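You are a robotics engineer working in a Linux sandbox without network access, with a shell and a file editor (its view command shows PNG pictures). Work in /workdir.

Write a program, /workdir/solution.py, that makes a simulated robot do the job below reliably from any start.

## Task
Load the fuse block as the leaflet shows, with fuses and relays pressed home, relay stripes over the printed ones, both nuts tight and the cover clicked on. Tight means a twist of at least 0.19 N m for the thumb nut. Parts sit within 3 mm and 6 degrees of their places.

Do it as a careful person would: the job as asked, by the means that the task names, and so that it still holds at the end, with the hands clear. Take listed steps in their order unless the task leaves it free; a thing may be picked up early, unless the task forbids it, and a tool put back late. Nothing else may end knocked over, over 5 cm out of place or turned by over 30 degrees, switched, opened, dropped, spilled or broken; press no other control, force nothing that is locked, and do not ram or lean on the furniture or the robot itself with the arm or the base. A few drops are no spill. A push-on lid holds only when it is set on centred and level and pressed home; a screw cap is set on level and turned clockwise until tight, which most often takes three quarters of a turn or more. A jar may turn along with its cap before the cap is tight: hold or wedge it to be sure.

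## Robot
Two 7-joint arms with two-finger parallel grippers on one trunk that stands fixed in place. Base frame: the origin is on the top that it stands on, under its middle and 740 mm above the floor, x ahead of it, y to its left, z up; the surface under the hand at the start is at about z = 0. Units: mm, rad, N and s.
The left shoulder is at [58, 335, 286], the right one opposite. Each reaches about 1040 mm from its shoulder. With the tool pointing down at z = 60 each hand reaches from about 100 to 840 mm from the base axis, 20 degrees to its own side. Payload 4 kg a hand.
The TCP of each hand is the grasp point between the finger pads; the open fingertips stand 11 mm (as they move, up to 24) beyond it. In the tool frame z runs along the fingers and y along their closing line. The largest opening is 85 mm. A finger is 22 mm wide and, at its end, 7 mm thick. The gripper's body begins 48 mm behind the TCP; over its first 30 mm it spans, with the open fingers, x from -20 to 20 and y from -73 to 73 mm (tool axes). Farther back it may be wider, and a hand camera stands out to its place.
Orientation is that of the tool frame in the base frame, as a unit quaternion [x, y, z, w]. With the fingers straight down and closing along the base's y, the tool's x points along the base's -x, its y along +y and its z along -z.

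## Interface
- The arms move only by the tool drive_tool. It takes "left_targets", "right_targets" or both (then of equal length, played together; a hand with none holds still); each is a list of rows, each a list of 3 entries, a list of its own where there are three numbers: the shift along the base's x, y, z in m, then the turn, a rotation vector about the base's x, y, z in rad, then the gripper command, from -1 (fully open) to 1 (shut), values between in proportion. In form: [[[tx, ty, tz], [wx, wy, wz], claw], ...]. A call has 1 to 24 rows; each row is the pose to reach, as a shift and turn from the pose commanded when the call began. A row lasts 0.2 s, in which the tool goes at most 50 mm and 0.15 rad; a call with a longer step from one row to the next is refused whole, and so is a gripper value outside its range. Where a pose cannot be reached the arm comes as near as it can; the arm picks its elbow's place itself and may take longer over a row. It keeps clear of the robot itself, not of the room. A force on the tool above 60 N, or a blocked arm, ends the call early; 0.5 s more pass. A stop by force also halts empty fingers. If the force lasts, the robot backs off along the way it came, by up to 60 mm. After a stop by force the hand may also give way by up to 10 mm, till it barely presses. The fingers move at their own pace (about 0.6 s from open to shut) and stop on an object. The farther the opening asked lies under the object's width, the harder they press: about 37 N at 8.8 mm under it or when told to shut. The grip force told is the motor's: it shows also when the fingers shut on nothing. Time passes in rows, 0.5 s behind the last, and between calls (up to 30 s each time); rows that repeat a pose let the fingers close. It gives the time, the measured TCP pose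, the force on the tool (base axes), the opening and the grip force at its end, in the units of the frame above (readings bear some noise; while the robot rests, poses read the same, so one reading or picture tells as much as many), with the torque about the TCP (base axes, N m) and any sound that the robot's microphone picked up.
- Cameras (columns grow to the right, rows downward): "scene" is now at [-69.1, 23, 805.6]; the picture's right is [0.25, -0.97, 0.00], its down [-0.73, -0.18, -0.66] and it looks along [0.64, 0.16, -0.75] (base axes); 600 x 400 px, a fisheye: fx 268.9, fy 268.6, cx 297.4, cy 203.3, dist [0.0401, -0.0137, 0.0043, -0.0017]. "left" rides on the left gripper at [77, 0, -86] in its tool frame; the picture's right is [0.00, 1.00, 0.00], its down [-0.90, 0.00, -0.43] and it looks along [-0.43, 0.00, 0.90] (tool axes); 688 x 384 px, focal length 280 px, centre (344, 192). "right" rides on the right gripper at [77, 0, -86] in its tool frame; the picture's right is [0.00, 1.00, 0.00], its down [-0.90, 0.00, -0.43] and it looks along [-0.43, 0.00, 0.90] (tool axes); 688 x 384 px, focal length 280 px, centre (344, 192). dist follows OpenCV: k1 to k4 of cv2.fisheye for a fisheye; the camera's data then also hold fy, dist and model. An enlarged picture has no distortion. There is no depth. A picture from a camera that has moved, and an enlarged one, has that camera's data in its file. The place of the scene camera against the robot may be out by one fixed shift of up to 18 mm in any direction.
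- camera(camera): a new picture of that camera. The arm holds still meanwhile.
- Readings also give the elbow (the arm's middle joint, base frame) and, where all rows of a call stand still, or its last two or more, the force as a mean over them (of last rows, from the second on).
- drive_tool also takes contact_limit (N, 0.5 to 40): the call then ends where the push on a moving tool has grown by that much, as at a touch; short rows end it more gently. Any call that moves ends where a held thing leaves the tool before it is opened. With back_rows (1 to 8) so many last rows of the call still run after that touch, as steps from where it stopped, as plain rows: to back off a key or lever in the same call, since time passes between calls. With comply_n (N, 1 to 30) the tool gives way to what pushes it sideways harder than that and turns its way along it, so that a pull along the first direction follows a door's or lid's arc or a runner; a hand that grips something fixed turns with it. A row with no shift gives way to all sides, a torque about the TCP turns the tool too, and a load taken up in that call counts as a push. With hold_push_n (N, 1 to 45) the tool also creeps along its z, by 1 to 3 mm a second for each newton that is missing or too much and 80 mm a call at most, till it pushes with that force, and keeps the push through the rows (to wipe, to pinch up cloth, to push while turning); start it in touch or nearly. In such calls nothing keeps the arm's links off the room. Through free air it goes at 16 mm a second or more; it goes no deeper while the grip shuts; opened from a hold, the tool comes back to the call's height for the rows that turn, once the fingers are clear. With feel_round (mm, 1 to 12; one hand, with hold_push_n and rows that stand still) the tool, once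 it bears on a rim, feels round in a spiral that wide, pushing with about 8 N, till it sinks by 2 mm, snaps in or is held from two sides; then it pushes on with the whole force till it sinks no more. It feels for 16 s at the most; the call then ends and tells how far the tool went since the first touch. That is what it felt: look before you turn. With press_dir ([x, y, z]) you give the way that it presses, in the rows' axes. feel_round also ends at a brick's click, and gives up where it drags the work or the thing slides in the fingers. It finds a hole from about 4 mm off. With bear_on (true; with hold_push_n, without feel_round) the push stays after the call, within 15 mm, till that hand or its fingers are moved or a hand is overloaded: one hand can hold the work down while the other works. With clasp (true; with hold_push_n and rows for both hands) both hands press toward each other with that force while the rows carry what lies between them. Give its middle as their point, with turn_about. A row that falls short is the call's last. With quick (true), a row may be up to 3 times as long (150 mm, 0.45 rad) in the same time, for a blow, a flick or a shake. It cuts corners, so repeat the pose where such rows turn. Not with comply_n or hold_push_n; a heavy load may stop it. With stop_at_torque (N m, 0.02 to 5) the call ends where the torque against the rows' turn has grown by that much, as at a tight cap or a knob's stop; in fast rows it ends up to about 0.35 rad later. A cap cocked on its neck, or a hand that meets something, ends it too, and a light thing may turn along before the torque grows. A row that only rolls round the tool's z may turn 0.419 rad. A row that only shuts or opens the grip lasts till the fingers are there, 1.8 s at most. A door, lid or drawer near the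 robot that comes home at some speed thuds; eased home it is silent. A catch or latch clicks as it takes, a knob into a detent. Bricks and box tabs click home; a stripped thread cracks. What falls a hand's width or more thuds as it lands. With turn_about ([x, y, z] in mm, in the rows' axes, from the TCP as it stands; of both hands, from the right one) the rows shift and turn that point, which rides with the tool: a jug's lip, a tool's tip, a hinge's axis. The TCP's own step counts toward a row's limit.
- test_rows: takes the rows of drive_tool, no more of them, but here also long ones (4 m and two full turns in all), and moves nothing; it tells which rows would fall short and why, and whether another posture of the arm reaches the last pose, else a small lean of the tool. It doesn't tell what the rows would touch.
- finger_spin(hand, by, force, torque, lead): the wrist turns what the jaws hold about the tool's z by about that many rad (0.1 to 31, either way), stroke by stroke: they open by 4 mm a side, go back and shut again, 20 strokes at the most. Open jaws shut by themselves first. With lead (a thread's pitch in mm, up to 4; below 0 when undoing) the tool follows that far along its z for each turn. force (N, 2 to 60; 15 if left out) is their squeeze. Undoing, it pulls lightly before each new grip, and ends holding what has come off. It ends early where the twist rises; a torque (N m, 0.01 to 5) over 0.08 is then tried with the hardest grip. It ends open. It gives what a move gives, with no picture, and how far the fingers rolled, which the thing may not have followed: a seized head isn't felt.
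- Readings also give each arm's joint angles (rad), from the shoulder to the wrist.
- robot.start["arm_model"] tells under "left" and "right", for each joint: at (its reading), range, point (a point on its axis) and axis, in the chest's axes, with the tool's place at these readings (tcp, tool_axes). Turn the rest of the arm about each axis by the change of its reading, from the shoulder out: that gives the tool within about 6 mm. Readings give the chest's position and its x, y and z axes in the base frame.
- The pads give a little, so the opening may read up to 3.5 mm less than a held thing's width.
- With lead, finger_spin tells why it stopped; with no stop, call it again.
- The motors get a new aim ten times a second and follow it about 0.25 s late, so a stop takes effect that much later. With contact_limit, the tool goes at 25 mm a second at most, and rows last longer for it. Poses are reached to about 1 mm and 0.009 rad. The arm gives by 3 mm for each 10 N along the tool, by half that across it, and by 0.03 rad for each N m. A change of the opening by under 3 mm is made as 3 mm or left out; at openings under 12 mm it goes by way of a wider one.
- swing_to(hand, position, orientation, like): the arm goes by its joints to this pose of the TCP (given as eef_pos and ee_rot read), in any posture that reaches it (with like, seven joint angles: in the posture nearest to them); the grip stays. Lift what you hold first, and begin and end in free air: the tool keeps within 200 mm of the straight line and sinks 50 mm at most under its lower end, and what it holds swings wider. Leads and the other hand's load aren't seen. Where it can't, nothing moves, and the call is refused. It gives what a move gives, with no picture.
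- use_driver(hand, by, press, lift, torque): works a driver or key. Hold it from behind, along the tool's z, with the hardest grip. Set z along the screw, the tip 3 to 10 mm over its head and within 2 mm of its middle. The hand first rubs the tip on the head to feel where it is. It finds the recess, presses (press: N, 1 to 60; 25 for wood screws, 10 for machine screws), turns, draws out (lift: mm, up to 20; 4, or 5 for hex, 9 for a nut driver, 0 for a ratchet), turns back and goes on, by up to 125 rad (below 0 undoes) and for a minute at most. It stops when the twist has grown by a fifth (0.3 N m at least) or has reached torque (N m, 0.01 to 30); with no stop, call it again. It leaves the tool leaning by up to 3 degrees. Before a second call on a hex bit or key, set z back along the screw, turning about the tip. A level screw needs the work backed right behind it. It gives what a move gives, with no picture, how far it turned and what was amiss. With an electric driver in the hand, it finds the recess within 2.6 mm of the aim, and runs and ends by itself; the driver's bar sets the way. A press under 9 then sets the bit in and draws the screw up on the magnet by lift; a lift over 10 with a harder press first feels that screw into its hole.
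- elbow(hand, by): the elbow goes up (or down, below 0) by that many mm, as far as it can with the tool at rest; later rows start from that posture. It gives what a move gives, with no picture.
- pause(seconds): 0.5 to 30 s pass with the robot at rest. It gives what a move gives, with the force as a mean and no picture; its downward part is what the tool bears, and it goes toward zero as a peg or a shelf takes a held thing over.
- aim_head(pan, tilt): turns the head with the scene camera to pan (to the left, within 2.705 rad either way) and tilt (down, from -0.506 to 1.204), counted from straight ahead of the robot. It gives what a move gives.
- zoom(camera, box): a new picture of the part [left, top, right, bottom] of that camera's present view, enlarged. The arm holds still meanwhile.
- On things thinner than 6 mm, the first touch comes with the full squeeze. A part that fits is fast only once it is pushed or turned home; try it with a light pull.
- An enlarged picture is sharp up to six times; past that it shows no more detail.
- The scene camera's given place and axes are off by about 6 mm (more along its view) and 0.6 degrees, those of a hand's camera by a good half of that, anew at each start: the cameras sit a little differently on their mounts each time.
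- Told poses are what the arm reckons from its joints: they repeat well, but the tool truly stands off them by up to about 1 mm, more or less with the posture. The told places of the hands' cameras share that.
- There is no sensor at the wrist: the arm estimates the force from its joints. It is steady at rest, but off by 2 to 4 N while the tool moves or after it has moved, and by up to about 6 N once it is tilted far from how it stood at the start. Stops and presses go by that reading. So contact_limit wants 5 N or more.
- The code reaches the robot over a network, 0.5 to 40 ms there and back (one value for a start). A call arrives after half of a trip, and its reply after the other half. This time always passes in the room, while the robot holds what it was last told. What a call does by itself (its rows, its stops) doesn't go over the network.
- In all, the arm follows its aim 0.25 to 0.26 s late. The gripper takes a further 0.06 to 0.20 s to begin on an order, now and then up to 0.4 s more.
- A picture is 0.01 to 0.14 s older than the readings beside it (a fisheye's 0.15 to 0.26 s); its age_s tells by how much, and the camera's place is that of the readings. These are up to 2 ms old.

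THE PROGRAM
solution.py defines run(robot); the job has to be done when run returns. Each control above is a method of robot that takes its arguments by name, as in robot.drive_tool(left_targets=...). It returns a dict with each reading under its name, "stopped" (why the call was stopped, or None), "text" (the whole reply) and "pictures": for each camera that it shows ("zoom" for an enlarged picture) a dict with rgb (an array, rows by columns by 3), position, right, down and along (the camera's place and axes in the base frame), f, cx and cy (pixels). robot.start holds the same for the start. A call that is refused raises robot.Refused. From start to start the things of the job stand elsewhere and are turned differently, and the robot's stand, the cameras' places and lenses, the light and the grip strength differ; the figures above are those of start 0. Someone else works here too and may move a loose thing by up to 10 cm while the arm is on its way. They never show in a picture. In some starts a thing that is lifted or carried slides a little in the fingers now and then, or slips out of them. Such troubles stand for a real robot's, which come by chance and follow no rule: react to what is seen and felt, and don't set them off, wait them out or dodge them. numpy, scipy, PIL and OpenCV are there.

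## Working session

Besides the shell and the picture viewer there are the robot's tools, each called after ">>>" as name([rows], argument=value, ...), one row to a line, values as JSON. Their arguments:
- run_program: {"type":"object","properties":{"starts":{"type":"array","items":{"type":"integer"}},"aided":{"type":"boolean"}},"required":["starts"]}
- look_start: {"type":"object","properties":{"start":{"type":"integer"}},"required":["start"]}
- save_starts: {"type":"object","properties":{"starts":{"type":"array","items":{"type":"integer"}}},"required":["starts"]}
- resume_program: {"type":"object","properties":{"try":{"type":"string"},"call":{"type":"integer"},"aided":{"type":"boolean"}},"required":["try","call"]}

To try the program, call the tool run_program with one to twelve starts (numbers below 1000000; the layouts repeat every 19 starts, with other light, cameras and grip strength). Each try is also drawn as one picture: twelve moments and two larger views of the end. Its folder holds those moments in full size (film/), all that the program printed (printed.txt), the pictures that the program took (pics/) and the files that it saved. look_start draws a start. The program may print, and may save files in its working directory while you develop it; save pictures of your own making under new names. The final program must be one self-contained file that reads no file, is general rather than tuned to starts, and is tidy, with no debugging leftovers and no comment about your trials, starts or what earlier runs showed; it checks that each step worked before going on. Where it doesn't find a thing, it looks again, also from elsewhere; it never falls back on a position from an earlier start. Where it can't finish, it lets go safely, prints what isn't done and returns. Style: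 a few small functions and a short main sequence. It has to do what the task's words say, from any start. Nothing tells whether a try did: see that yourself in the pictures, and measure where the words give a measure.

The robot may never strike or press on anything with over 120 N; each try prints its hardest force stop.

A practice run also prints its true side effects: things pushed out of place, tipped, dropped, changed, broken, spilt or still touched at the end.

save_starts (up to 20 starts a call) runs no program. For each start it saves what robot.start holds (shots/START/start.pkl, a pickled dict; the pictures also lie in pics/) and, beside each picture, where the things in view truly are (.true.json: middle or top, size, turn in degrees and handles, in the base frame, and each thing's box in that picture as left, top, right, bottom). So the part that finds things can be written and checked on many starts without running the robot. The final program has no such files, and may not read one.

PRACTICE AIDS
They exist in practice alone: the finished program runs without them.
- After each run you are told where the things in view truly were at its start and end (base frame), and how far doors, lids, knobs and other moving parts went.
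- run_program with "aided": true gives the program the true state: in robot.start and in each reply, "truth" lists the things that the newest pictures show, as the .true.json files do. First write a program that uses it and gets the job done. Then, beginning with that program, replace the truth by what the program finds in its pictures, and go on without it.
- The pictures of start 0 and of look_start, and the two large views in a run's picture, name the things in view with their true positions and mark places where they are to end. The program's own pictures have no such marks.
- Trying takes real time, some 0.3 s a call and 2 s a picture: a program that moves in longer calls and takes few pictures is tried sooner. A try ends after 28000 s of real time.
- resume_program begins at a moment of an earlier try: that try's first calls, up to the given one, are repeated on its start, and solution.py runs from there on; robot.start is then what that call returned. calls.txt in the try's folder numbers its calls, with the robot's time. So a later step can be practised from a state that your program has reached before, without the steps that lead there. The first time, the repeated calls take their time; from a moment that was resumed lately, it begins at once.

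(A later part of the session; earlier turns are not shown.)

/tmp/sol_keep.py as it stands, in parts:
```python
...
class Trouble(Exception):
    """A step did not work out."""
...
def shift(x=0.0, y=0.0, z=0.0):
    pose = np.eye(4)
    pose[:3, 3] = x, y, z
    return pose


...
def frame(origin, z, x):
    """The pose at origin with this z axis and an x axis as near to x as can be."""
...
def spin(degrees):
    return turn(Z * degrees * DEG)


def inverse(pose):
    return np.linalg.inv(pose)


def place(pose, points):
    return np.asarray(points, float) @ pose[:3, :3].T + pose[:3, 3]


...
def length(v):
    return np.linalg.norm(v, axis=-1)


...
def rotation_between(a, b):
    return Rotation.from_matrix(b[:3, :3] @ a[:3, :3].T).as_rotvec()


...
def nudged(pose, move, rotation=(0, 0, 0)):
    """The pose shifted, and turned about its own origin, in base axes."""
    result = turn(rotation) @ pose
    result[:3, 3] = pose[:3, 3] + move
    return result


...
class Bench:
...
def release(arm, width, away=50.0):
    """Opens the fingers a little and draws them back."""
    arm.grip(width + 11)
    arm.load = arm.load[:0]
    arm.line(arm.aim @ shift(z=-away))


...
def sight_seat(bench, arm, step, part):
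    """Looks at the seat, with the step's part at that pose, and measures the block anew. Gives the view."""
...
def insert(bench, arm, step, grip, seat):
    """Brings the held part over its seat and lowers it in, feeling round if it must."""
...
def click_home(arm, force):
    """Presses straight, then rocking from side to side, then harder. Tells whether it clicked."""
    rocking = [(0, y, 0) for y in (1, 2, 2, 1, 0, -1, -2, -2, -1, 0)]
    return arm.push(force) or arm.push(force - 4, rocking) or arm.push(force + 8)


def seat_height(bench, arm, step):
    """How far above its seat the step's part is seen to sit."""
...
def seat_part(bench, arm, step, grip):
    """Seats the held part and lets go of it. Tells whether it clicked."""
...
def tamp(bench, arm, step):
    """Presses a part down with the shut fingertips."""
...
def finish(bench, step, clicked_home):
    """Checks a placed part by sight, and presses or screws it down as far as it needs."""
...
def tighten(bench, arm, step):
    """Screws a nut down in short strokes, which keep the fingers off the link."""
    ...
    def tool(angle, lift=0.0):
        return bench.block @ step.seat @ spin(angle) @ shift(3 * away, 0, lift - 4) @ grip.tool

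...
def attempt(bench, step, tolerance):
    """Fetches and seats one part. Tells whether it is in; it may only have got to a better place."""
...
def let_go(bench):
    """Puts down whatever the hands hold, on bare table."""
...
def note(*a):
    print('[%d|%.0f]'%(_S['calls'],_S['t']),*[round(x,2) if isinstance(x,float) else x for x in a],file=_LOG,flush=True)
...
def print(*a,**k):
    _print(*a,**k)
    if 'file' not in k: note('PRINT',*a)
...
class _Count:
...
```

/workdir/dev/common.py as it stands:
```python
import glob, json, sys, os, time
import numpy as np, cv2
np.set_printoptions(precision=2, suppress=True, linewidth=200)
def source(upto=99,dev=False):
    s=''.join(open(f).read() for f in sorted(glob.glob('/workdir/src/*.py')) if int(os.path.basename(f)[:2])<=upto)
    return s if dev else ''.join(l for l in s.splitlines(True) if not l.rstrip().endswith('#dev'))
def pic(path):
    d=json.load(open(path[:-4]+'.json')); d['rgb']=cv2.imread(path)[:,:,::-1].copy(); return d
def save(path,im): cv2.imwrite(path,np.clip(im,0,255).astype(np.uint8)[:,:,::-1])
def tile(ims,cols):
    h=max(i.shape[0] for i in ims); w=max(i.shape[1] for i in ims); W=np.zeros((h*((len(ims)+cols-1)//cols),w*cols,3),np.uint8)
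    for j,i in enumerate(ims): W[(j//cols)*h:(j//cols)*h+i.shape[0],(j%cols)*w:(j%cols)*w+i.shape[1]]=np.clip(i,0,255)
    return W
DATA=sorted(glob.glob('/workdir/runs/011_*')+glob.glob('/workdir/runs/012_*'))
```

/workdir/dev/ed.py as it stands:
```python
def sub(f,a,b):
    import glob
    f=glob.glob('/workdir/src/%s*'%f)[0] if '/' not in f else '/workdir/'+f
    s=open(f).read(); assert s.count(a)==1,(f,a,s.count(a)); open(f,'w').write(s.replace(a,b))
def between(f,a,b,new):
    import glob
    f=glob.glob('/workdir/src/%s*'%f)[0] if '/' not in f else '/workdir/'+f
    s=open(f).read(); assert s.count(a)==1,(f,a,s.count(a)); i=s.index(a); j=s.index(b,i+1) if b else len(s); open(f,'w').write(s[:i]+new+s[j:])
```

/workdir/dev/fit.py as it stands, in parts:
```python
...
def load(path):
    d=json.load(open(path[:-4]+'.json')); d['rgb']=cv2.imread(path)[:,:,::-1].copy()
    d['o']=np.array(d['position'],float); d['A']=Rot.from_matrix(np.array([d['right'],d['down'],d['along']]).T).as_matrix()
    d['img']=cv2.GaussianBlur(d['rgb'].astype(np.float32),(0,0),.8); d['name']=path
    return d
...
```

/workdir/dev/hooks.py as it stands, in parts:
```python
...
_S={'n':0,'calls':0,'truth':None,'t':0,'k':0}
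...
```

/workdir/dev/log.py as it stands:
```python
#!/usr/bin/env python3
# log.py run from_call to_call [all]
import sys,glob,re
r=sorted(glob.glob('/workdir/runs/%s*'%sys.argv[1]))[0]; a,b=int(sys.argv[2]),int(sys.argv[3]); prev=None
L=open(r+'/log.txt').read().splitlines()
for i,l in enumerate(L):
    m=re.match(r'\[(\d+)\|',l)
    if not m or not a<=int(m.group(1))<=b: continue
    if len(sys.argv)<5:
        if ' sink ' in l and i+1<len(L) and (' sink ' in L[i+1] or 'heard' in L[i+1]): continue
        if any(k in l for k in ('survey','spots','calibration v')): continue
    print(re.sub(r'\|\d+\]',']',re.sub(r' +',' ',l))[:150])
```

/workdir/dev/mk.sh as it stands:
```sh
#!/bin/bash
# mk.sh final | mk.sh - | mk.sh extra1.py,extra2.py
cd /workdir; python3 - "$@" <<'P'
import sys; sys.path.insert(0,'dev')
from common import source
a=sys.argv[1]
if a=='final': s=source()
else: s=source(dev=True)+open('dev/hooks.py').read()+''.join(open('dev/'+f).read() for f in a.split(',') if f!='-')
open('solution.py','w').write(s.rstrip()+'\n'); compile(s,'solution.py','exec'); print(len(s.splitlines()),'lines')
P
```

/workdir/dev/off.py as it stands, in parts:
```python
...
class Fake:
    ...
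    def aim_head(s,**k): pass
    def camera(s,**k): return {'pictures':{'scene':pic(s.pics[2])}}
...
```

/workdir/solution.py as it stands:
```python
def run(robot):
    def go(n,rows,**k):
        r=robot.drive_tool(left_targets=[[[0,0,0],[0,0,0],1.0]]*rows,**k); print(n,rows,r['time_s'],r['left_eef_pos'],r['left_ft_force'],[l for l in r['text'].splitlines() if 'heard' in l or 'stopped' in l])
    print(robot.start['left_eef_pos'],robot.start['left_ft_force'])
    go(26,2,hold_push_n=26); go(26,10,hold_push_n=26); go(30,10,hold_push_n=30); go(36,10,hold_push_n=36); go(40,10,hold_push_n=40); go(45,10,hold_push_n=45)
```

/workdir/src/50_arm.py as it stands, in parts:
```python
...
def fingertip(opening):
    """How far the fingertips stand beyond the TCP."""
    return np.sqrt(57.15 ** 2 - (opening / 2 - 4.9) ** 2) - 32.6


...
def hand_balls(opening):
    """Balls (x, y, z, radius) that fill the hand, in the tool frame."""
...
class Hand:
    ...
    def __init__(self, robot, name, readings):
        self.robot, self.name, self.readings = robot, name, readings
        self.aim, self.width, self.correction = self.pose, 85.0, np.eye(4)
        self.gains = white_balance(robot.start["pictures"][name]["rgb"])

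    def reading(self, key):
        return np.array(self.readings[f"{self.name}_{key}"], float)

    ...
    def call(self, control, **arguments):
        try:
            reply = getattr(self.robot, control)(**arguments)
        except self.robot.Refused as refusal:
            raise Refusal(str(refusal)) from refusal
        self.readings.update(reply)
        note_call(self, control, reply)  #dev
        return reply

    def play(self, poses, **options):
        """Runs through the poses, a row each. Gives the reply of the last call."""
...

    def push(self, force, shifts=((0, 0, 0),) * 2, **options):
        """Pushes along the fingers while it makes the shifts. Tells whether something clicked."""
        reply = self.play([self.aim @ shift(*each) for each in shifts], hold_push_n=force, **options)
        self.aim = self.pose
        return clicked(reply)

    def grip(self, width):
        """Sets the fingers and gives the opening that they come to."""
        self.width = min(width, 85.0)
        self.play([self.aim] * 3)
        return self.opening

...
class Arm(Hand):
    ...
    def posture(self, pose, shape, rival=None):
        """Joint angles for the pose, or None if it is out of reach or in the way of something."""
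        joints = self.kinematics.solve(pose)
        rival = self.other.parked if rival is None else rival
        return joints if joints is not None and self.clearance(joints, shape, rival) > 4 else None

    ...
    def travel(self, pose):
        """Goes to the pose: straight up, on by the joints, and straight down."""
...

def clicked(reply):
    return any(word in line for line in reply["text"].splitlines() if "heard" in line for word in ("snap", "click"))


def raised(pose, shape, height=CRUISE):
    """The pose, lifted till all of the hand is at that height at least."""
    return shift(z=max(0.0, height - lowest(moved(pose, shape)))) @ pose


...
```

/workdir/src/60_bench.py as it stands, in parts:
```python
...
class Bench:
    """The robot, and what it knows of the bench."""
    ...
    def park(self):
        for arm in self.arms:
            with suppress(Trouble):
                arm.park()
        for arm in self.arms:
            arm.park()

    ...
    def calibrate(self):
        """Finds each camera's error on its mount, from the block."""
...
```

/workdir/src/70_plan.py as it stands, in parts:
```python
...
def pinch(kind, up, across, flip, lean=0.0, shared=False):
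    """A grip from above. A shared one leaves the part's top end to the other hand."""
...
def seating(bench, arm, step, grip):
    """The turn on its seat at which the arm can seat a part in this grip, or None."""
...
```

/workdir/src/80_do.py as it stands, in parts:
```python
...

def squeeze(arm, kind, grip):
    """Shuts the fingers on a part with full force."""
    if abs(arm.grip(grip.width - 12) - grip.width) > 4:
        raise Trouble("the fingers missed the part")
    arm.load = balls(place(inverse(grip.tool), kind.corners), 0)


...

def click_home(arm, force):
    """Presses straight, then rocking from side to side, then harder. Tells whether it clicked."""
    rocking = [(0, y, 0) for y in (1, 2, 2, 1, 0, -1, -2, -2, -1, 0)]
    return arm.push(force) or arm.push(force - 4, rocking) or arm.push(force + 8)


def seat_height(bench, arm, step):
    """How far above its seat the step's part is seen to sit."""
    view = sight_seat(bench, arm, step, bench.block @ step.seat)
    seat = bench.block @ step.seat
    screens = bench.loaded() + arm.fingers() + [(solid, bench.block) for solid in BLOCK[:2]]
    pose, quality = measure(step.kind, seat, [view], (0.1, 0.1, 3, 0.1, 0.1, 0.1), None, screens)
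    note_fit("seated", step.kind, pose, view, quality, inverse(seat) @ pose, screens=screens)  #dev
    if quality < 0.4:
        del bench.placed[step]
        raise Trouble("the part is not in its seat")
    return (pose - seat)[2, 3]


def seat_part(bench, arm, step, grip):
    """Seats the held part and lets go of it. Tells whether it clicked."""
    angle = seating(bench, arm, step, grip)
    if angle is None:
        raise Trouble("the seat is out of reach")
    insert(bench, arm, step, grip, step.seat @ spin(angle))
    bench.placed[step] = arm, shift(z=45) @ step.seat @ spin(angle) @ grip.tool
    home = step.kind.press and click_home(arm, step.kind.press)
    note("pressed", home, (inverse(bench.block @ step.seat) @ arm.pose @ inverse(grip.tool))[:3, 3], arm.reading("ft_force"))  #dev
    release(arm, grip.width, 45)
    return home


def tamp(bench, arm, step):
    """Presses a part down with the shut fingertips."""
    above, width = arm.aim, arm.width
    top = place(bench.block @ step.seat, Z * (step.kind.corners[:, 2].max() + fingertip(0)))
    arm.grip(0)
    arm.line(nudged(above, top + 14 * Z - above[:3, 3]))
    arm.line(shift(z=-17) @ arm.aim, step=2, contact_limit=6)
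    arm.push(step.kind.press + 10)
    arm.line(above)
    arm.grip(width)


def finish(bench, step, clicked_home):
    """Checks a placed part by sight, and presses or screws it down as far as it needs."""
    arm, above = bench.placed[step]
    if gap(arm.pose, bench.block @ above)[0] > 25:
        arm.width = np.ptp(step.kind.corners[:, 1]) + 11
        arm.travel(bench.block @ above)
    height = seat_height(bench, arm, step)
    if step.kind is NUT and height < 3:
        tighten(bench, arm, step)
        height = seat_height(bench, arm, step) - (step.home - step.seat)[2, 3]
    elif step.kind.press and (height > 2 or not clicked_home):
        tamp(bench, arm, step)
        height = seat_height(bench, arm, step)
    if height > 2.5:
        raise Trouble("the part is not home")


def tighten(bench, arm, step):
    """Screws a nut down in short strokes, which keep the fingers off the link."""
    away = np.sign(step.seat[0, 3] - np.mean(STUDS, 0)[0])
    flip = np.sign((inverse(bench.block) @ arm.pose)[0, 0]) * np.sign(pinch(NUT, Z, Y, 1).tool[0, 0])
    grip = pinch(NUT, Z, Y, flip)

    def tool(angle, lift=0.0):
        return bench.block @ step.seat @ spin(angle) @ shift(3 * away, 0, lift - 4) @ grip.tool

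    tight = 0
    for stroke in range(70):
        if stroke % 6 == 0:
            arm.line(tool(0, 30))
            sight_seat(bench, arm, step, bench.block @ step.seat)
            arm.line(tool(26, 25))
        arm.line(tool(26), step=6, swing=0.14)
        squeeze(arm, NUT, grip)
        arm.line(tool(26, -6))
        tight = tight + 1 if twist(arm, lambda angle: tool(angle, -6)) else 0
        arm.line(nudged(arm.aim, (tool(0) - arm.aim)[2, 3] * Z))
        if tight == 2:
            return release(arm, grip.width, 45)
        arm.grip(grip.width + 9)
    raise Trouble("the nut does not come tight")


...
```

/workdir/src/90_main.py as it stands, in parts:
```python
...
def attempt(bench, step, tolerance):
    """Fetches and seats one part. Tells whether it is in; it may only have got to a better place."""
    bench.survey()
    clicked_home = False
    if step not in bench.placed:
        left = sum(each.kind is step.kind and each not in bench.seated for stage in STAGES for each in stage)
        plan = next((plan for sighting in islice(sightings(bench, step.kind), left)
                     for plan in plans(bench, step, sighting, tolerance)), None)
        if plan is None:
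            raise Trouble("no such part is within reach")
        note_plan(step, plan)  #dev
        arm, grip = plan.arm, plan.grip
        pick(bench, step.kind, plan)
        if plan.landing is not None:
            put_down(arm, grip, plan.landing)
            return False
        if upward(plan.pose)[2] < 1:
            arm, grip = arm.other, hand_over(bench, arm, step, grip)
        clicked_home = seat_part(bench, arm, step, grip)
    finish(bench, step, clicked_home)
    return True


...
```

```bash
cd /workdir; dev/log.py 028_start6 1160 1381 | grep -v "call " | sed 's/stopped in row.*//; s/None//' | cut -c1-80 | awk '{printf "%s | ", $0} END {print ""}' | sed 's/twist/t/g; s/probe/p/g'; echo; dev/log.py 028_start7 1480 1612 | grep -v "call " | sed 's/stopped in row.*/S/; s/None//' | cut -c1-80 | awk '{printf "%s | ", $0} END {print ""}' | sed 's/twist/t/g; s/probe/p/g'; echo;  dev/log.py 028_start3 1617 1665 | cut -c1-160
```

```text
[1164] t -26 -0.22 -0.12 [-3.8 -4. 11. ]  | [1170] t -26 -0.2 -0.18 [-1.6 -1.7 13.2]  | [1176] t -26 -0.26 -0.28 [-2.9 -2.2 14.3]  | [1182] t -26 -0.12 -0.33 [-0.2 -1.7 10.6]  | [1188] t -26 -0.26 -0.26 [ 0.6 -1.5 8.8]  | [1194] t -26 -0.25 -0.14 [-2. -1.4 8.5]  | [1198] block d190 q 0.8 [-0.3 1.1 -0.2 0.1 0.1 0.3] | [1203] t -26 -0.24 -0.29 [-5. -3. 14.1]  | [1209] t -26 -0.3 -0.23 [-2.7 -0.2 9.4]  | [1215] t -26 -0.29 -0.14 [ 1.2 -3.1 10.6]  | [1221] t -26 -0.12 -0.16 [-0.4 -1.3 11.1]  | [1227] t -26 -0.23 -0.1 [ 0.2 -1. 10.7]  | [1233] t -26 -0.17 -0.12 [-0.6 -0.5 9.9]  | [1237] block d191 q 0.81 [-0.3 0.6 0. 0.1 0.1 0.4] | [1242] t -26 -0.23 -0.18 [-3. -5. 13.8]  | [1248] t -26 -0.26 -0.27 [-1.1 -4.8 12.8]  | [1254] t -22 -0.22 -0.23 [ 1.5 -1.2 0. ]  | [1255] p -25 -0.2 [-1.8 -3. 12.2] | [1261] t -26 -0.14 -0.01 [-1.5 -3.5 13.1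]  | [1267] t -26 -0.14 -0.23 [-3.4 -1.7 12.4]  | [1273] t -26 -0.21 -0.23 [-0.7 -1. 13.2]  | [1277] block d192 q 0.82 [-0.4 0.9 0. 0. 0. 0.3] | [1282] t -26 -0.23 -0.21 [-4.6 -2.3 12.2]  | [1288] t -26 -0.21 -0.24 [-2.6 -1. 13.2]  | [1294] t -26 -0.18 -0.2 [-2. -2.8 11.4]  | [1300] t -26 -0.23 -0.11 [-2.5 -3.6 14.5]  | [1306] t -26 0.01 -0.13 [-0.8 -1.9 13. ]  | [1312] t -26 -0.09 -0.1 [-1.1 -1.6 13. ]  | [1316] block d193 q 0.81 [-0.4 1.2 0. 0.1 0.1 0.5] | [1321] t -26 -0.24 -0.05 [-1.3 -3.3 11.7]  | [1322] p -29 -0.12 [-3.5 -2.1 12.2] | [1328] t -26 -0.24 -0.06 [-4.8 -1.4 12.8]  | [1329] p -29 -0.26 [-1.8 -2.9 11.6] | [1335] t -26 -0.18 -0.18 [ 2.1 -1.1 10.2]  | [1341] t 16 -0.3 -0.31 [1.3 0. 2. ]  | [1342] p 13 -0.17 [-0.3 -2.8 13.9] | [1343] p 10 -0.18 [-2. -2.7 13.4] | [1344] p 7 -0.17 [-2.4 -2.4 12.3] | [1345] p 4 -0.15 [-1. -2.8 12.6] | [1351] t -26 -0.29 -0.14 [-1.3 -0.6 10.5]  | [1357] t 24 -0.39 -0.2 [2.3 0. 0.2]  | [1358] p 21 -0.2 [-1.6 -2.2 12.7] | [1359] p 18 -0.06 [ 1. -3.4 9.9] | [1360] p 15 -0.04 [-0.4 -1.2 8.1] | [1364] block d194 q 0.79 [ 0.8 1.1 -0.2 -0. -0. -0.3] | [1369] t 20 -0.33 -0.1 [0.6 0.6 0.5]  | [1370] p 17 -0.34 [-3.1 -2.5 12.8] | [1371] p 14 0.08 [-4.7 -2.4 12.7] | [1375] block d195 q 0.95 [-0.2 0.1 -0.2 0.2 0.1 0.1] | [1375] seated d196 q 0.78 at [372.7 -36. 39.3] up [0. 0. 1.] [-0. 0.1 -3.7 0. -0 | 

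[1483] block d157 q 0.9 [ 0.1 0.4 0.7 0.2 0.3 -0.2] | [1488] t -26 -0.1 -0.05 [-1.6 2.9 6.9]  | [1494] t -26 -0.15 -0.03 [-1.2 3.4 9.2]  | [1500] t 12 -0.27 -0.12 [0.6 0.3 0.6] S | [1501] p 9 -0.09 [-1.8 0.9 9.9] | [1502] p 6 -0.12 [-2.3 2.3 10.7] | [1503] p 3 -0.14 [-1.7 1.4 10.8] | [1504] p 0 -0.11 [-1.6 3.5 10.8] | [1510] t -26 -0.17 -0.01 [0.1 3.9 9. ]  | [1511] p -29 0.04 [-2.5 2.7 8.1] | [1512] p -32 -0.06 [-2.8 3.3 7.5] | [1518] t -26 -0.05 -0.1 [-1.5 3.6 9.8]  | [1524] t -26 -0.16 -0.1 [-4.6 2.6 10.7]  | [1528] block d158 q 0.93 [ 0.7 0.1 0.1 0.3 0.4 -0.2] | [1533] t -26 -0.1 -0.05 [-1. 3.9 7.8]  | [1539] t -26 -0.07 -0.13 [-1.5 2.6 8.7]  | [1545] t -26 -0.17 -0.21 [-0.8 2.8 7.8]  | [1551] t -26 -0.23 -0.05 [1.1 2. 6.6]  | [1552] p -29 -0.09 [-0.7 3. 6.3] | [1558] t 3 -0.15 -0.16 [ 1.1 0.9 -0.7] S | [1559] p 0 0.02 [0.7 1.6 7.6] | [1560] p -3 0.09 [-0.2 2.4 6.7] | [1561] p -6 0.18 [-0.6 3.2 6.3] | [1562] p -9 0.08 [1.1 1.5 8.6] | [1568] t 24 -0.07 -0.13 [-0.7 0.6 -1.3] S | [1569] p 21 0.02 [-2.3 3.7 7.8] | [1570] p 18 0.12 [-2.6 1.5 6.2] | [1571] p 15 0.06 [-2.1 2.4 7.1] | [1572] p 12 -0.01 [-2.8 2.6 7.8] | [1576] block d159 q 0.84 [-1.8 -0.3 0.5 0.2 0.4 -0.3] | [1581] t 17 -0.03 -0.34 [0.6 1. 0.4] S | [1582] p 14 0.06 [0.2 3.9 8.5] | [1583] p 11 -0.03 [-0.7 2.8 9.9] | [1584] p 8 -0.02 [0.7 1.5 7.1] | [1585] p 5 -0.07 [-0.4 1.8 5.5] | [1591] t -10 0.0 -0.13 [-0.6 3. 0.7] S | [1592] p -13 0.31 [-3.2 -0.6 2.5] | [1593] p -16 0.07 [-4. 0.4 6.3] | [1594] p -19 0.1 [-2.9 0.8 5.6] | [1595] p -22 0.28 [-2.9 0.6 4.6] | [1601] t -16 0.04 -0.03 [ 0.5 0.1 -0.1] S | [1602] p -19 0.05 [-3.8 -2.7 1.2] | [1603] p -22 -0.01 [-2.9 -1.3 0.9] | [1604] p -25 -0.17 [-2.4 -1.7 -0.8] | [1608] PRINT nut 2 the fingers missed the part | 

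[1620] examine d211 q 0.97 at [ 380.7 -239. 7. ] up [0. 0. 1.] 312.35 0.85177356 0
[1620] PLAN nut 2 right w 26.0 m 6 z [-0. -0. -1.] landing None
[1623] pick d212 q 0.68 at [ 380.4 -239.1 7. ] up [0. 0. 1.] 1 [-0. 0. 1.]
[1630] block d213 q 0.62 [-5.1 -1.7 0.1 -0. 0.1 0.6]
[1630] in hand d214 q 0.53 at [226.6 97. 65.4] up [0. 0. 1.] [ 0.7 -0.2 0.4 -0. 0.3 0. ]
[1633] call right drive_tool stopped in row 9 (right hand): CONTACT
[1634] touch 9.58 [ 0.35 -0.02 7.58] [-2. -3.4 8.7]
[1635] block d215 q 0.59 [ 0.1 0.1 0.1 0. 0.2 -0.1]
[1635] in hand d216 q 0.48 at [226.7 91.5 52.1] up [0. 0. 1.] [ 2.3 -0.2 0.5 0. -15.1 -0. ]
[1638] call right drive_tool stopped in row 3 (right hand): CONTACT
[1639] touch 10.11 [-0.41 0.71 10.01] [-2.1 -1.8 11.1]
[1640] call right drive_tool the right tool went since the first touch: [-0.9, -11.4, -4.3]
[1640] felt [ -1.11 -10.79 5.81] [ 3.7 -2.5 7.7]
[1640] pressed 0 [-14.49 0.37 4.49] [ 3.7 -2.5 7.7]
[1643] block d217 q 0.78 [-2.5 2.3 -0.1 0.5 0.1 2. ]
[1643] seated d218 q 0.2 at [220.6 88.2 39.4] up [0. 0. 1.] [ 0. 0. -3.5 -0. 0. 0. ]
[1643] PRINT nut 2 the part is not in its seat
[1656] examine d220 q 0.71 at [238.4 79.6 23.4] up [1. 0. 0.] 146.91 0.46668267 9
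[1656] PLAN nut 2 left w 26.0 m 6 z [-0.72 -0.08 -0.69] landing (array([110., 160., 0.]), array([0., 0., 1.]))
[1661] pick d221 q 0.58 at [237.5 78.7 29.2] up [1. 0. 0.] 2 [ 1. 0.02 -0.03]
[1663] call left drive_tool stopped in row 9 (left hand): CONTACT
[1663] PRINT nut 2 the fingers came down on something
```

```bash
cd /workdir; grep -il "tight\|twist" runs/0[12]*/printed.txt dev/x*.py dev/y*.py dev/e*.py | tr '\n' ' '; echo; grep -l finger_spin dev/*.py runs/*/solution.py | tr '\n' ' '; echo; for r in $(grep -l finger_spin runs/*/solution.py | head -3); do echo $r; grep -n finger_spin $r | cut -c1-220; tail -25 $(dirname $r)/printed.txt | cut -c1-260; done | head -70; python3 -c "
import json,glob
t=json.load(open(glob.glob('shots/0/**/*scene*.true.json',recursive=True)[0])); t=t if isinstance(t,list) else t.get('things',t)
print([x for x in t if 'nut' in x['name']][0]); print(t[0])"
```

```text
dev/x3.py runs/016_start0/solution.py 
runs/016_start0/solution.py
381:    r=R.call('finger_spin',hand='right',by=3,force=15,lead=1); say(R,'spin'); print(r['text'][:600]); st()
g right pos [298.8  93.9  68.3] F [ 1.2 -0.6  1.6] M [-0.05 -0.12 -0.03] open 25.0 22.4 None 
    ([299.0, 94.0, 42.0], -154.0, [35.0, 49.0]) [330.0, 52.0, 23.0] 90.0 dict_keys(['name', 'centre', 'size', 'yaw', 'tilt', 'foot_top_z'])
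t right pos [299.2  93.7  67.8] F [ 0.9 -2.5 -0.7] M [ 0.25 -0.09 -0.04] open 24.0 20.0 stopped in row 24 (right hand): the torque grew by the amount asked; the commanded pose is now the measured one stopped in row 24 (right hand): the torque grew by the amoun
    ([299.0, 94.0, 42.0], 50.0, [35.0, 49.0]) [329.0, 52.0, 23.0] 90.0 dict_keys(['name', 'centre', 'size', 'yaw', 'tilt', 'foot_top_z'])
    ([299.0, 94.0, 42.0], 50.0, [35.0, 49.0]) [329.0, 52.0, 23.0] 90.0 dict_keys(['name', 'centre', 'size', 'yaw', 'tilt', 'foot_top_z'])
spin right pos [299.1  93.8  68. ] F [ 1.3 -0.7  1. ] M [ 0.13  0.05 -0.01] open 38.7 0.0 None fingers rolled: 3.002 | strokes: 2
time_s: 118.8
left_eef_pos: [300.2, 500.0, 300.3]
left_ee_rot: [0.969, -0.245, -0.001, -0.002]
left_ft_force: [0.1, -0.6, -0.1]
left_mean force: [0.1, -0.58, -0.07]
left_moment: [0.16, 0.12, -0.14]
left_opening: 85.1
left_finger_force: 0.0
left_joint angles: [-0.955, -0.003, -0.335, 1.887, 0.003, 1.257, 1.114]
left_elbow: [52.9, 331.0, 706.9]
right_eef_pos: [299.1, 93.8, 68.0]
right_ee_rot: [0.76, -0.649, -0.002, 0.0]
right_ft_force: [1.3, -0.7, 1.0]
right_mean force: [1.34, -0.45, 0.86]
right_moment: [0.13, 0.05, -0.01]
right_opening: 38.7
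right_finger_force: 0.0
right_joint angles: [1.393, 0
    ([299.0, 94.0, 41.0], -122.0, [34.0, 48.0]) [329.0, 52.0, 23.0] 90.0 dict_keys(['name', 'centre', 'size', 'yaw', 'tilt', 'foot_top_z'])
{'name': 'thumb nut', 'centre': [149.0, -5.0, 7.0], 'size': [26.0, 26.0, 14.0], 'yaw': 159.0, 'tilt': 0, 'foot_top_z': [0.0, 14.0], 'box': [319, 323, 328, 332]}
{'name': 'fuse block', 'centre': [329.0, 52.0, 23.0], 'size': [224.0, 112.0, 45.0], 'yaw': 91.0, 'tilt': 0, 'foot_top_z': [0.0, 45.0], 'box': [280, 249, 353, 296]}
```

```bash
cd /workdir; PYTHONPATH=dev python3 - <<'E'
from ed import *
# clicks are counted on every reply; pushes are held long enough to reach their force
sub('50','''        self.aim, self.width, self.correction = self.pose, 85.0, np.eye(4)
''','''        self.aim, self.width, self.correction, self.clicks = self.pose, 85.0, np.eye(4), 0
''')
sub('50','''        self.readings.update(reply)
''','''        self.readings.update(reply)
        self.clicks += any("heard" in line and ("snap" in line or "click" in line)
                           for line in reply["text"].splitlines())
''')
between('50','    def push(','    def grip','''    def push(self, force, rows=2, **options):
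        """Pushes along the fingers for so many rows."""
        self.play([self.aim] * rows, hold_push_n=force, **options)
        self.aim = self.pose

''')
between('50','def clicked(','def raised','')
between('80','def click_home(','def seat_height','')
between('80','def seat_part(','def tamp','''def seat_part(bench, arm, step, grip):
    """Seats the held part, presses it till it clicks, and lets go of it."""
    angle, clicks = seating(bench, arm, step, grip), arm.clicks
    if angle is None:
        raise Trouble("the seat is out of reach")
    insert(bench, arm, step, grip, step.seat @ spin(angle))
    bench.placed[step] = Placing(arm, shift(z=45) @ step.seat @ spin(angle) @ grip.tool, clicks)
    for rows in (3, 8):
        if step.kind.press and arm.clicks == clicks:
            arm.push(step.kind.press, rows)
    note("pressed", arm.clicks - clicks, (inverse(bench.block @ step.seat) @ arm.pose @ inverse(grip.tool))[:3, 3], arm.reading("ft_force"))  #dev
    release(arm, grip.width, 45)


''')
sub('80','arm.push(step.kind.press + 10)','arm.push(step.kind.press + 10, 10)')
between('80','def finish(','def tighten','''def finish(bench, step):
    """Checks a placed part by sight, and presses or screws it down as far as it needs."""
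    arm, above, clicks = bench.placed[step]
    if gap(arm.pose, bench.block @ above)[0] > 25:
        arm.width = np.ptp(step.kind.corners[:, 1]) + 11
        arm.travel(bench.block @ above)
    height = seat_height(bench, arm, step)
    if step.kind is NUT and height < 3:
        tighten(bench, arm, step)
        height = seat_height(bench, arm, step) - (step.home - step.seat)[2, 3]
    elif step.kind.press and (height > 2 or arm.clicks == clicks):
        tamp(bench, arm, step)
        height = seat_height(bench, arm, step)
    if height > (1.8 if step.kind.press and arm.clicks == clicks else 2.5):
        raise Trouble("the part is not home")


''')
sub('80','''def squeeze(''','''Placing = namedtuple("Placing", "arm above clicks")   # the tool's pose over the seat; clicks heard before


def squeeze(''')
sub('80','''    tight = 0
    for stroke in range(70):
        if stroke % 6 == 0:
            arm.line(tool(0, 30))
            sight_seat(bench, arm, step, bench.block @ step.seat)
''','''    tight, seat = 0, bench.block @ step.seat
    for stroke in range(70):
        if stroke % 6 == 0:
            arm.line(tool(0, 30))
            sight_seat(bench, arm, step, bench.block @ step.seat)
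            drift = (bench.block @ step.seat - seat)[:3, 3]
            seat = nudged(bench.block @ step.seat, -drift * (length(drift) < 3.5))
''')
sub('80','return bench.block @ step.seat @ spin(angle) @ shift(3','return seat @ spin(angle) @ shift(3')
sub('90','''    clicked_home = False
''','')
sub('90','clicked_home = seat_part','seat_part')
sub('90','finish(bench, step, clicked_home)','finish(bench, step)')
E
cat > dev/y5.py <<'E'
def _tr():
    t=_S['truth'] or []; b=[x for x in t if x['name']=='fuse block']; n=[x for x in t if x['name']=='thumb nut' and x['centre'][2]>25]
    return [(x['yaw'],x['centre'][2]) for x in n],[(x['yaw'],x['centre'][:2]) for x in b]
def _mom(arm,n=8):
    m=[]
    for _ in range(n): arm.call('pause',seconds=.5); m.append(arm.reading('moment')[2])
    return np.array(m)
_T={'n':0,'k':0}
def twist(arm,tool):
    _T['k']+=1
    if _T['n']==0:
        reply=arm.line(tool(-26),swing=.07,rest=2,stop_at_torque=.22)
        if _T['k'] in(2,3): m=_mom(arm); note('free',m,m.mean(),arm.reading('ft_force'))
        note('tw',_T['k'],bool(reply['stopped']),*_tr())
        if not(reply['stopped'] and _T['k']>25 and _tr()[0][0][1]<37.6): return False
        return _probe(arm,tool,26+rotation_between(tool(26),arm.pose)[2]/DEG)
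    return _probe(arm,tool,26)
def _probe(arm,tool,angle):
    _T['n']+=1; lift={1:0,2:0,3:6,4:6,5:-5}.get(_T['n'],0); arm.line(shift(z=lift)@tool(angle))
    m=_mom(arm); note('PROBE',_T['n'],lift,round(angle),m.mean(),arm.reading('ft_force'),*_tr())
    for a in (3,3,3,5,8):
        angle-=a
        if angle<-32: break
        arm.line(shift(z=lift)@tool(angle),rest=1); m=_mom(arm); note('  p',round(angle),m.mean(),m.std(),arm.reading('ft_force'),*_tr())
    return _T['n']>=4
def run(robot):
    b=Bench(_Count(robot)); b.calibrate()
    for step in STAGES[2]+STAGES[3][1:]:
        for tol in (15,40,100):
            try:
                if attempt(b,step,tol): b.seated.append(step); break
            except Trouble as t: print(step.name,t); let_go(b)
    b.park()
E
dev/mk.sh y5.py
```

```text
1623 lines
```

>>> run_program(starts=[1,7], aided=true)

```text
start 1: the program crashed; ended at 770 s after 451 calls; force stops 0; side effects: link nut is still touched; picture: runs/030_start1/film.png
truly, at the start (base frame, mm): fuse block middle [323.0, -55.0, 23.0], turned -88.0 degrees; main fuse link middle [346.0, -286.0, 8.0], turned -161.0 degrees; fuse puller middle [474.0, -247.0, 19.0], turned 60.0 degrees; yellow fuse middle [254.0, 303.0, 5.0], turned 122.0 degrees; red fuse middle [122.0, 162.0, 5.0], turned 165.0 degrees; green fuse middle [185.0, 1.0, 5.0], turned -8.0 degrees; blue fuse middle [495.0, 240.0, 5.0], turned -37.0 degrees; yellow fuse middle [179.0, 59.0, 5.0], turned -162.0 degrees; orange fuse middle [450.0, 305.0, 5.0], turned 56.0 degrees; green fuse middle [480.0, 178.0, 5.0], turned 104.0 degrees; red fuse middle [106.0, 29.0, 5.0], turned -168.0 degrees; blue fuse middle [326.0, 307.0, 5.0], turned -112.0 degrees; relay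 middle [265.0, -280.0, 14.0], turned 58.0 degrees; relay middle [171.0, -345.0, 14.0], turned 159.0 degrees; relay middle [342.0, -383.0, 14.0], turned 22.0 degrees; thumb nut middle [491.0, -111.0, 7.0], turned 77.0 degrees
truly, at the end (base frame, mm): fuse block middle [323.0, -55.0, 23.0], turned -88.0 degrees; main fuse link middle [356.0, -120.0, 36.0], turned -87.0 degrees; fuse puller middle [474.0, -247.0, 19.0], turned 60.0 degrees; yellow fuse middle [254.0, 303.0, 5.0], turned 122.0 degrees; red fuse middle [122.0, 162.0, 5.0], turned 165.0 degrees; green fuse middle [185.0, 1.0, 5.0], turned -8.0 degrees; blue fuse middle [495.0, 240.0, 5.0], turned -37.0 degrees; yellow fuse middle [179.0, 59.0, 5.0], turned -162.0 degrees; orange fuse middle [450.0, 305.0, 5.0], turned 56.0 degrees; green fuse middle [480.0, 178.0, 5.0], turned 104.0 degrees; red fuse middle [106.0, 29.0, 5.0], turned -168.0 degrees; blue fuse middle [326.0, 307.0, 5.0], turned -112.0 degrees; relay middle [265.0, -280.0, 14.0], turned 58.0 degrees; relay middle [171.0, -345.0, 14.0], turned 159.0 degrees; relay middle [342.0, -383.0, 14.0], turned 22.0 degrees; thumb nut middle [491.0, -111.0, 7.0], turned 77.0 degrees
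Traceback (most recent call last):
  File "solution.py", line 1621, in run
    if attempt(b,step,tol): b.seated.append(step); break
       ~~~~~~~^^^^^^^^^^^^
  File "solution.py", line 1503, in attempt
    finish(bench, step)
    ~~~~~~^^^^^^^^^^^^^
  File "solution.py", line 1429, in finish
    tighten(bench, arm, step)
    ~~~~~~~^^^^^^^^^^^^^^^^^^
  File "solution.py", line 1458, in tighten
    tight = tight + 1 if twist(arm, lambda angle: tool(angle, -6)) else 0
                         ~~~~~^^^^^^^^^^^^^^^^^^^^^^^^^^^^^^^^^^^^
  File "solution.py", line 1605, in twist
    if not(reply['stopped'] and _T['k']>25 and _tr()[0][0][1]<37.6): return False
                                               ~~~~~~~~^^^
IndexError: list index out of range

start 7: the program crashed; ended at 711 s after 424 calls; force stops 0; side effects: link nut is still touched; picture: runs/030_start7/film.png
truly, at the start (base frame, mm): fuse block middle [333.0, -46.0, 23.0], turned -91.0 degrees; main fuse link middle [444.0, -365.0, 8.0], turned 98.0 degrees; fuse puller middle [483.0, -215.0, 19.0], turned -6.0 degrees; yellow fuse middle [119.0, 218.0, 5.0], turned 106.0 degrees; red fuse middle [157.0, 20.0, 5.0], turned 49.0 degrees; green fuse middle [163.0, 78.0, 5.0], turned -138.0 degrees; blue fuse middle [188.0, 290.0, 5.0], turned -57.0 degrees; yellow fuse middle [372.0, 340.0, 5.0], turned 83.0 degrees; orange fuse middle [223.0, -28.0, 5.0], turned 9.0 degrees; green fuse middle [442.0, 80.0, 5.0], turned 88.0 degrees; red fuse middle [236.0, 86.0, 5.0], turned 133.0 degrees; blue fuse middle [396.0, 270.0, 5.0], turned 85.0 degrees; relay middle [348.0, -374.0, 14.0], turned 175.0 degrees; relay middle [244.0, -361.0, 14.0], turned 21.0 degrees; relay middle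 [293.0, -333.0, 14.0], turned -161.0 degrees; thumb nut middle [171.0, -125.0, 7.0], turned -160.0 degrees
truly, at the end (base frame, mm): fuse block middle [334.0, -46.0, 23.0], turned -92.0 degrees; main fuse link middle [362.0, -113.0, 35.0], turned 88.0 degrees; fuse puller middle [483.0, -215.0, 19.0], turned -6.0 degrees; yellow fuse middle [119.0, 218.0, 5.0], turned 106.0 degrees; red fuse middle [157.0, 20.0, 5.0], turned 49.0 degrees; green fuse middle [163.0, 78.0, 5.0], turned -138.0 degrees; blue fuse middle [188.0, 290.0, 5.0], turned -57.0 degrees; yellow fuse middle [372.0, 340.0, 5.0], turned 83.0 degrees; orange fuse middle [223.0, -28.0, 5.0], turned 9.0 degrees; green fuse middle [442.0, 80.0, 5.0], turned 88.0 degrees; red fuse middle [236.0, 86.0, 5.0], turned 133.0 degrees; blue fuse middle [396.0, 270.0, 5.0], turned 85.0 degrees; relay middle [348.0, -374.0, 14.0], turned 175.0 degrees; relay middle [244.0, -361.0, 14.0], turned 21.0 degrees; relay middle [293.0, -333.0, 14.0], turned -161.0 degrees; thumb nut middle [171.0, -125.0, 7.0], turned -160.0 degrees
Traceback (most recent call last):
  File "solution.py", line 1621, in run
    if attempt(b,step,tol): b.seated.append(step); break
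       ~~~~~~~^^^^^^^^^^^^
  File "solution.py", line 1503, in attempt
    finish(bench, step)
    ~~~~~~^^^^^^^^^^^^^
  File "solution.py", line 1429, in finish
    tighten(bench, arm, step)
    ~~~~~~~^^^^^^^^^^^^^^^^^^
  File "solution.py", line 1458, in tighten
    tight = tight + 1 if twist(arm, lambda angle: tool(angle, -6)) else 0
                         ~~~~~^^^^^^^^^^^^^^^^^^^^^^^^^^^^^^^^^^^^
  File "solution.py", line 1605, in twist
    if not(reply['stopped'] and _T['k']>25 and _tr()[0][0][1]<37.6): return False
                                               ~~~~~~~~^^^
IndexError: list index out of range
```

```bash
cd /workdir; for s in 1 7; do grep -v "call " runs/030_start$s/log.txt | sed -n '/free/p;/tw 1 /p' | cut -c1-150; tail -4 runs/030_start$s/log.txt | cut -c1-150;  tail -3 runs/030_start$s/calls.txt; done
```

```text
[99|168] tw 1 True [] [(-88.0, [323.0, -54.0])]
[113|187] free [-0.02 -0.01  0.    0.   -0.01 -0.02 -0.02 -0.02] -0.01 [-3.8 -1.1 15.3]
[127|203] free [-0.06 -0.05 -0.05 -0.05 -0.05 -0.05 -0.05 -0.07] -0.05 [-2.3 -1.4 -0.9]
[439|748] tw 51 False [] [(-88.0, [324.0, -55.0])]
[445|761] tw 52 False [] [(-88.0, [323.0, -55.0])]
[451|770]   call right drive_tool stopped in row 10 (right hand): the torque grew by the amount asked; the commanded pose is now the measured one
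[451|770] tw 53 True [] [(-88.0, [323.0, -55.0])]
449 766.4 s drive_tool
450 767.1 s drive_tool
451 770.0 s drive_tool
[96|174] tw 1 False [] [(-91.0, [333.0, -46.0])]
[110|191] free [ 0.01 -0.02  0.    0.    0.    0.    0.02  0.  ] 0.0 [-1.1  1.   8. ]
[124|209] free [0.06 0.03 0.03 0.04 0.03 0.02 0.03 0.02] 0.03 [0.7 0.4 9.5]
[415|700] tw 48 False [] [(-92.0, [335.0, -46.0])]
[419|704] block d024 q 0.9 [ 0.6  0.4 -0.  -0.1 -0.1 -0.1]
[424|711]   call left drive_tool stopped in row 7 (left hand): the torque grew by the amount asked; the commanded pose is now the measured one
[424|711] tw 49 True [] [(-92.0, [334.0, -46.0])]
422 708.1 s drive_tool
423 708.8 s drive_tool
424 711.4 s drive_tool
```

```bash
cd /workdir; cat > solution.py <<'E'
import numpy as np
def run(robot):
    s=robot.start; h='left' if s['left_opening']<40 else 'right'; claw=1-14/42.5
    def go(dz,deg,c=claw,n=2):
        k=max(1,int(abs(deg)/7)+1); rows=[[[0,0,dz/1000*(i+1)/k],[0,0,np.radians(deg)*(i+1)/k],c] for i in range(k)]
        r=robot.drive_tool(**{h+'_targets':rows+[rows[-1]]*n}); p=robot.pause(seconds=1)
        b=[t['yaw'] for t in p.get('truth',[]) if t['name'] in('fuse block','thumb nut')]
        print(dz,deg,'M',r[h+'_moment'][2],p[h+'_moment'][2],'F',np.round(p[h+'_ft_force']).tolist(),'w',p[h+'_opening'],b[:3],[l for l in r['text'].splitlines() if 'heard' in l])
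    go(0,0); go(-5,0)
    for d in (3,3,3,4,5,6): go(0,-d)
    go(0,0,1-35/42.5); go(5,24,1-35/42.5); go(0,0,claw,4)
    for d in (2,2,3,4,5,8): go(0,-d)
    go(0,0,1-35/42.5)
E
```

```text
(no output)
```

>>> resume_program(try="030_start1", call=451, aided=true)

```text
start 1: the program ran to its end; ended at 819 s after 36 calls; force stops 0; side effects: none; picture: runs/031_start1/film.png
truly, at the start (base frame, mm): fuse block middle [323.0, -55.0, 23.0], turned -88.0 degrees; main fuse link middle [346.0, -286.0, 8.0], turned -161.0 degrees; fuse puller middle [474.0, -247.0, 19.0], turned 60.0 degrees; yellow fuse middle [254.0, 303.0, 5.0], turned 122.0 degrees; red fuse middle [122.0, 162.0, 5.0], turned 165.0 degrees; green fuse middle [185.0, 1.0, 5.0], turned -8.0 degrees; blue fuse middle [495.0, 240.0, 5.0], turned -37.0 degrees; yellow fuse middle [179.0, 59.0, 5.0], turned -162.0 degrees; orange fuse middle [450.0, 305.0, 5.0], turned 56.0 degrees; green fuse middle [480.0, 178.0, 5.0], turned 104.0 degrees; red fuse middle [106.0, 29.0, 5.0], turned -168.0 degrees; blue fuse middle [326.0, 307.0, 5.0], turned -112.0 degrees; relay middle [265.0, -280.0, 14.0], turned 58.0 degrees; relay middle [171.0, -345.0, 14.0], turned 159.0 degrees; relay middle [342.0, -383.0, 14.0], turned 22.0 degrees; thumb nut middle [491.0, -111.0, 7.0], turned 77.0 degrees
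truly, at the end (base frame, mm): fuse block middle [328.0, -53.0, 23.0], turned -91.0 degrees; main fuse link middle [358.0, -120.0, 35.0], turned -90.0 degrees; fuse puller middle [474.0, -247.0, 19.0], turned 60.0 degrees; yellow fuse middle [254.0, 303.0, 5.0], turned 122.0 degrees; red fuse middle [122.0, 162.0, 5.0], turned 165.0 degrees; green fuse middle [185.0, 1.0, 5.0], turned -8.0 degrees; blue fuse middle [495.0, 240.0, 5.0], turned -37.0 degrees; yellow fuse middle [179.0, 59.0, 5.0], turned -162.0 degrees; orange fuse middle [450.0, 305.0, 5.0], turned 56.0 degrees; green fuse middle [480.0, 178.0, 5.0], turned 104.0 degrees; red fuse middle [106.0, 29.0, 5.0], turned -168.0 degrees; blue fuse middle [326.0, 307.0, 5.0], turned -112.0 degrees; relay middle [265.0, -280.0, 14.0], turned 58.0 degrees; relay middle [171.0, -345.0, 14.0], turned 159.0 degrees; relay middle [342.0, -383.0, 14.0], turned 22.0 degrees; thumb nut middle [491.0, -111.0, 7.0], turned 77.0 degrees
0 0 M -0.11 -0.13 F [1.0, -1.0, 0.0] w 24.1 [-88.0, 77.0] []
-5 0 M -0.07 -0.05 F [-1.0, -2.0, 13.0] w 24.1 [-88.0, 77.0] []
0 -3 M 0.09 0.03 F [-1.0, -2.0, 13.0] w 24.1 [-88.0, 77.0] []
0 -3 M 0.07 -0.02 F [-1.0, -2.0, 12.0] w 24.1 [-88.0, 77.0] []
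0 -3 M 0.08 0.05 F [-2.0, -2.0, 13.0] w 24.4 [-88.0, 77.0] []
0 -4 M 0.21 0.05 F [-2.0, -2.0, 10.0] w 24.4 [-88.0, 77.0] []
0 -5 M 0.17 0.11 F [-0.0, -0.0, 9.0] w 24.8 [-88.0, 77.0] []
0 -6 M 0.13 0.08 F [-3.0, -1.0, 8.0] w 24.4 [-88.0, 77.0] []
0 0 M -0.1 -0.09 F [-0.0, 1.0, 0.0] w 34.6 [-88.0, 77.0] []
5 24 M -0.16 -0.16 F [-1.0, -0.0, 1.0] w 34.6 [-88.0, 77.0] []
0 0 M -0.22 -0.15 F [-2.0, -0.0, 2.0] w 26.1 [-88.0, 77.0] []
0 -2 M -0.05 -0.1 F [-1.0, -0.0, 1.0] w 26.1 [-88.0, 77.0] []
0 -2 M -0.12 -0.16 F [-1.0, -1.0, 0.0] w 25.7 [-88.0, 77.0] []
0 -3 M -0.17 -0.18 F [1.0, 0.0, 0.0] w 25.7 [-88.0, 77.0] []
0 -4 M -0.24 -0.23 F [-1.0, 0.0, 3.0] w 25.1 [-88.0, 77.0] []
0 -5 M -0.37 -0.37 F [-0.0, 1.0, 0.0] w 24.4 [-88.0, 77.0] []
0 -8 M 0.03 0.02 F [-1.0, 1.0, 1.0] w 24.1 [-90.0, 77.0] []
0 0 M 0.0 0.0 F [1.0, 1.0, 0.0] w 35.3 [-91.0, 77.0] []
```

```bash
cd /workdir; cat > dev/res.py <<'E'
# python3 dev/res.py layout extra.py : solution for resume_program, with the start's arm model embedded
import sys,pickle,subprocess,numpy as np
s=pickle.load(open('/workdir/shots/%s/start.pkl'%sys.argv[1],'rb'))
def plain(x): return {k:plain(v) for k,v in x.items()} if isinstance(x,dict) else np.asarray(x).tolist()
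d={k:plain(s[k]) for k in('arm_model','chest position','chest axes')}
open('/workdir/dev/_emb.py','w').write('''
_EMB=%r
def _resume(robot):
    robot.start.update(_EMB); g=np.full((20,20,3),(103,125,104),np.uint8); robot.start['pictures']={n:{'rgb':g} for n in('left','right','scene')}
    return _Count(robot)
'''%d)
subprocess.run(['/workdir/dev/mk.sh','_emb.py,'+sys.argv[2]])
E
cat > dev/y6.py <<'E'
def run(robot):
    R=_resume(robot); b=Bench(R); R.aim_head(pan=2.0,tilt=-.3); R.camera(camera='scene')
    arm=min(b.arms,key=lambda a:a.opening); other=arm.other
    def tr():
        t=_S['truth']; return [(x['yaw'],x['centre']) for x in t if x['name']=='thumb nut' and x['centre'][2]>25],[x['yaw'] for x in t if x['name']=='fuse block']
    def mom(): arm.call('pause',seconds=.6); return arm.reading('moment')[2]
    arm.grip(35); low=arm.pose; arm.line(shift(z=30)@arm.aim); other.call('camera',camera=other.name); arm.call('camera',camera=arm.name)
    def seatnow():
        t=[x for x in _S['truth'] if x['name']=='fuse block'][0]; b.block=shift(*t['centre'][:2])@spin(t['yaw'])
        s=b.block@STAGES[3][1].seat; s[:2,3]=low[:2,3]; return s
    step=STAGES[3][1]; seat=seatnow(); flip=np.sign((inverse(b.block)@arm.pose)[0,0])*np.sign(pinch(NUT,Z,Y,1).tool[0,0]); grip=pinch(NUT,Z,Y,flip)
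    seat[:3,3]=(low@inverse(grip.tool)@shift(-3))[:3,3]*(1,1,0)+(0,0,36)
    def tool(a,l=0): return seat@spin(a)@shift(3,0,l-4)@grip.tool
    print('start',tr(),low[:3,3],tool(0)[:3,3])
    def stroke(tag,push,angles):
        arm.line(tool(26),step=6,swing=.14); arm.grip(14); m0=mom(); arm.line(tool(26,-push)); ms=[mom()]; ys=[tr()[0][0][0]]
        for a in angles: arm.line(tool(a,-push),swing=.07,rest=1); ms.append(mom()); ys.append(tr()[0][0][0])
        f=arm.reading('ft_force'); ff=arm.reading('finger_force'); arm.grip(35); print(tag,'M0',m0,np.array(ms),'open',mom(),'F',f,ff,'nut',ys,tr())
    for _ in range(2): stroke('push6',6,(22,18,12,0,-20))
    stroke('push0',0,(22,18,12))
    p=place(b.block,(-92,10,20)); out=-b.block[:3,0]; z=-Z*np.cos(.6)-out*np.sin(.6)
    for x in (out,-out,np.cross(Z,out),-np.cross(Z,out)):
        pose=frame(p-z*(fingertip(0)+12),z,x)
        if other.posture(pose,hand_balls(0),arm.joints) is not None: break
    else: return print('no holder')
    other.grip(0); other.travel(pose); other.play([other.aim]*6,hold_push_n=25,press_dir=[0,0,-1],bear_on=True); print('holder',other.reading('ft_force'),other.pose[:3,3]-pose[:3,3])
    for _ in range(2): stroke('held0',0,(22,18,12,0,-20))
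    print('holder',other.reading('ft_force'))
    for tq in (.19,.3,.5):
        arm.line(tool(20),step=6,swing=.14); r=arm.call('finger_spin',hand=arm.name,by=.7,force=60,torque=tq,lead=1); arm.aim=arm.pose
        print('spin',tq,[l for l in r['text'].splitlines() if not l.startswith(('left','right','chest','head','time','truth'))],tr())
        arm.grip(35)
E
python3 dev/res.py 1 y6.py
```

```text
1627 lines
```

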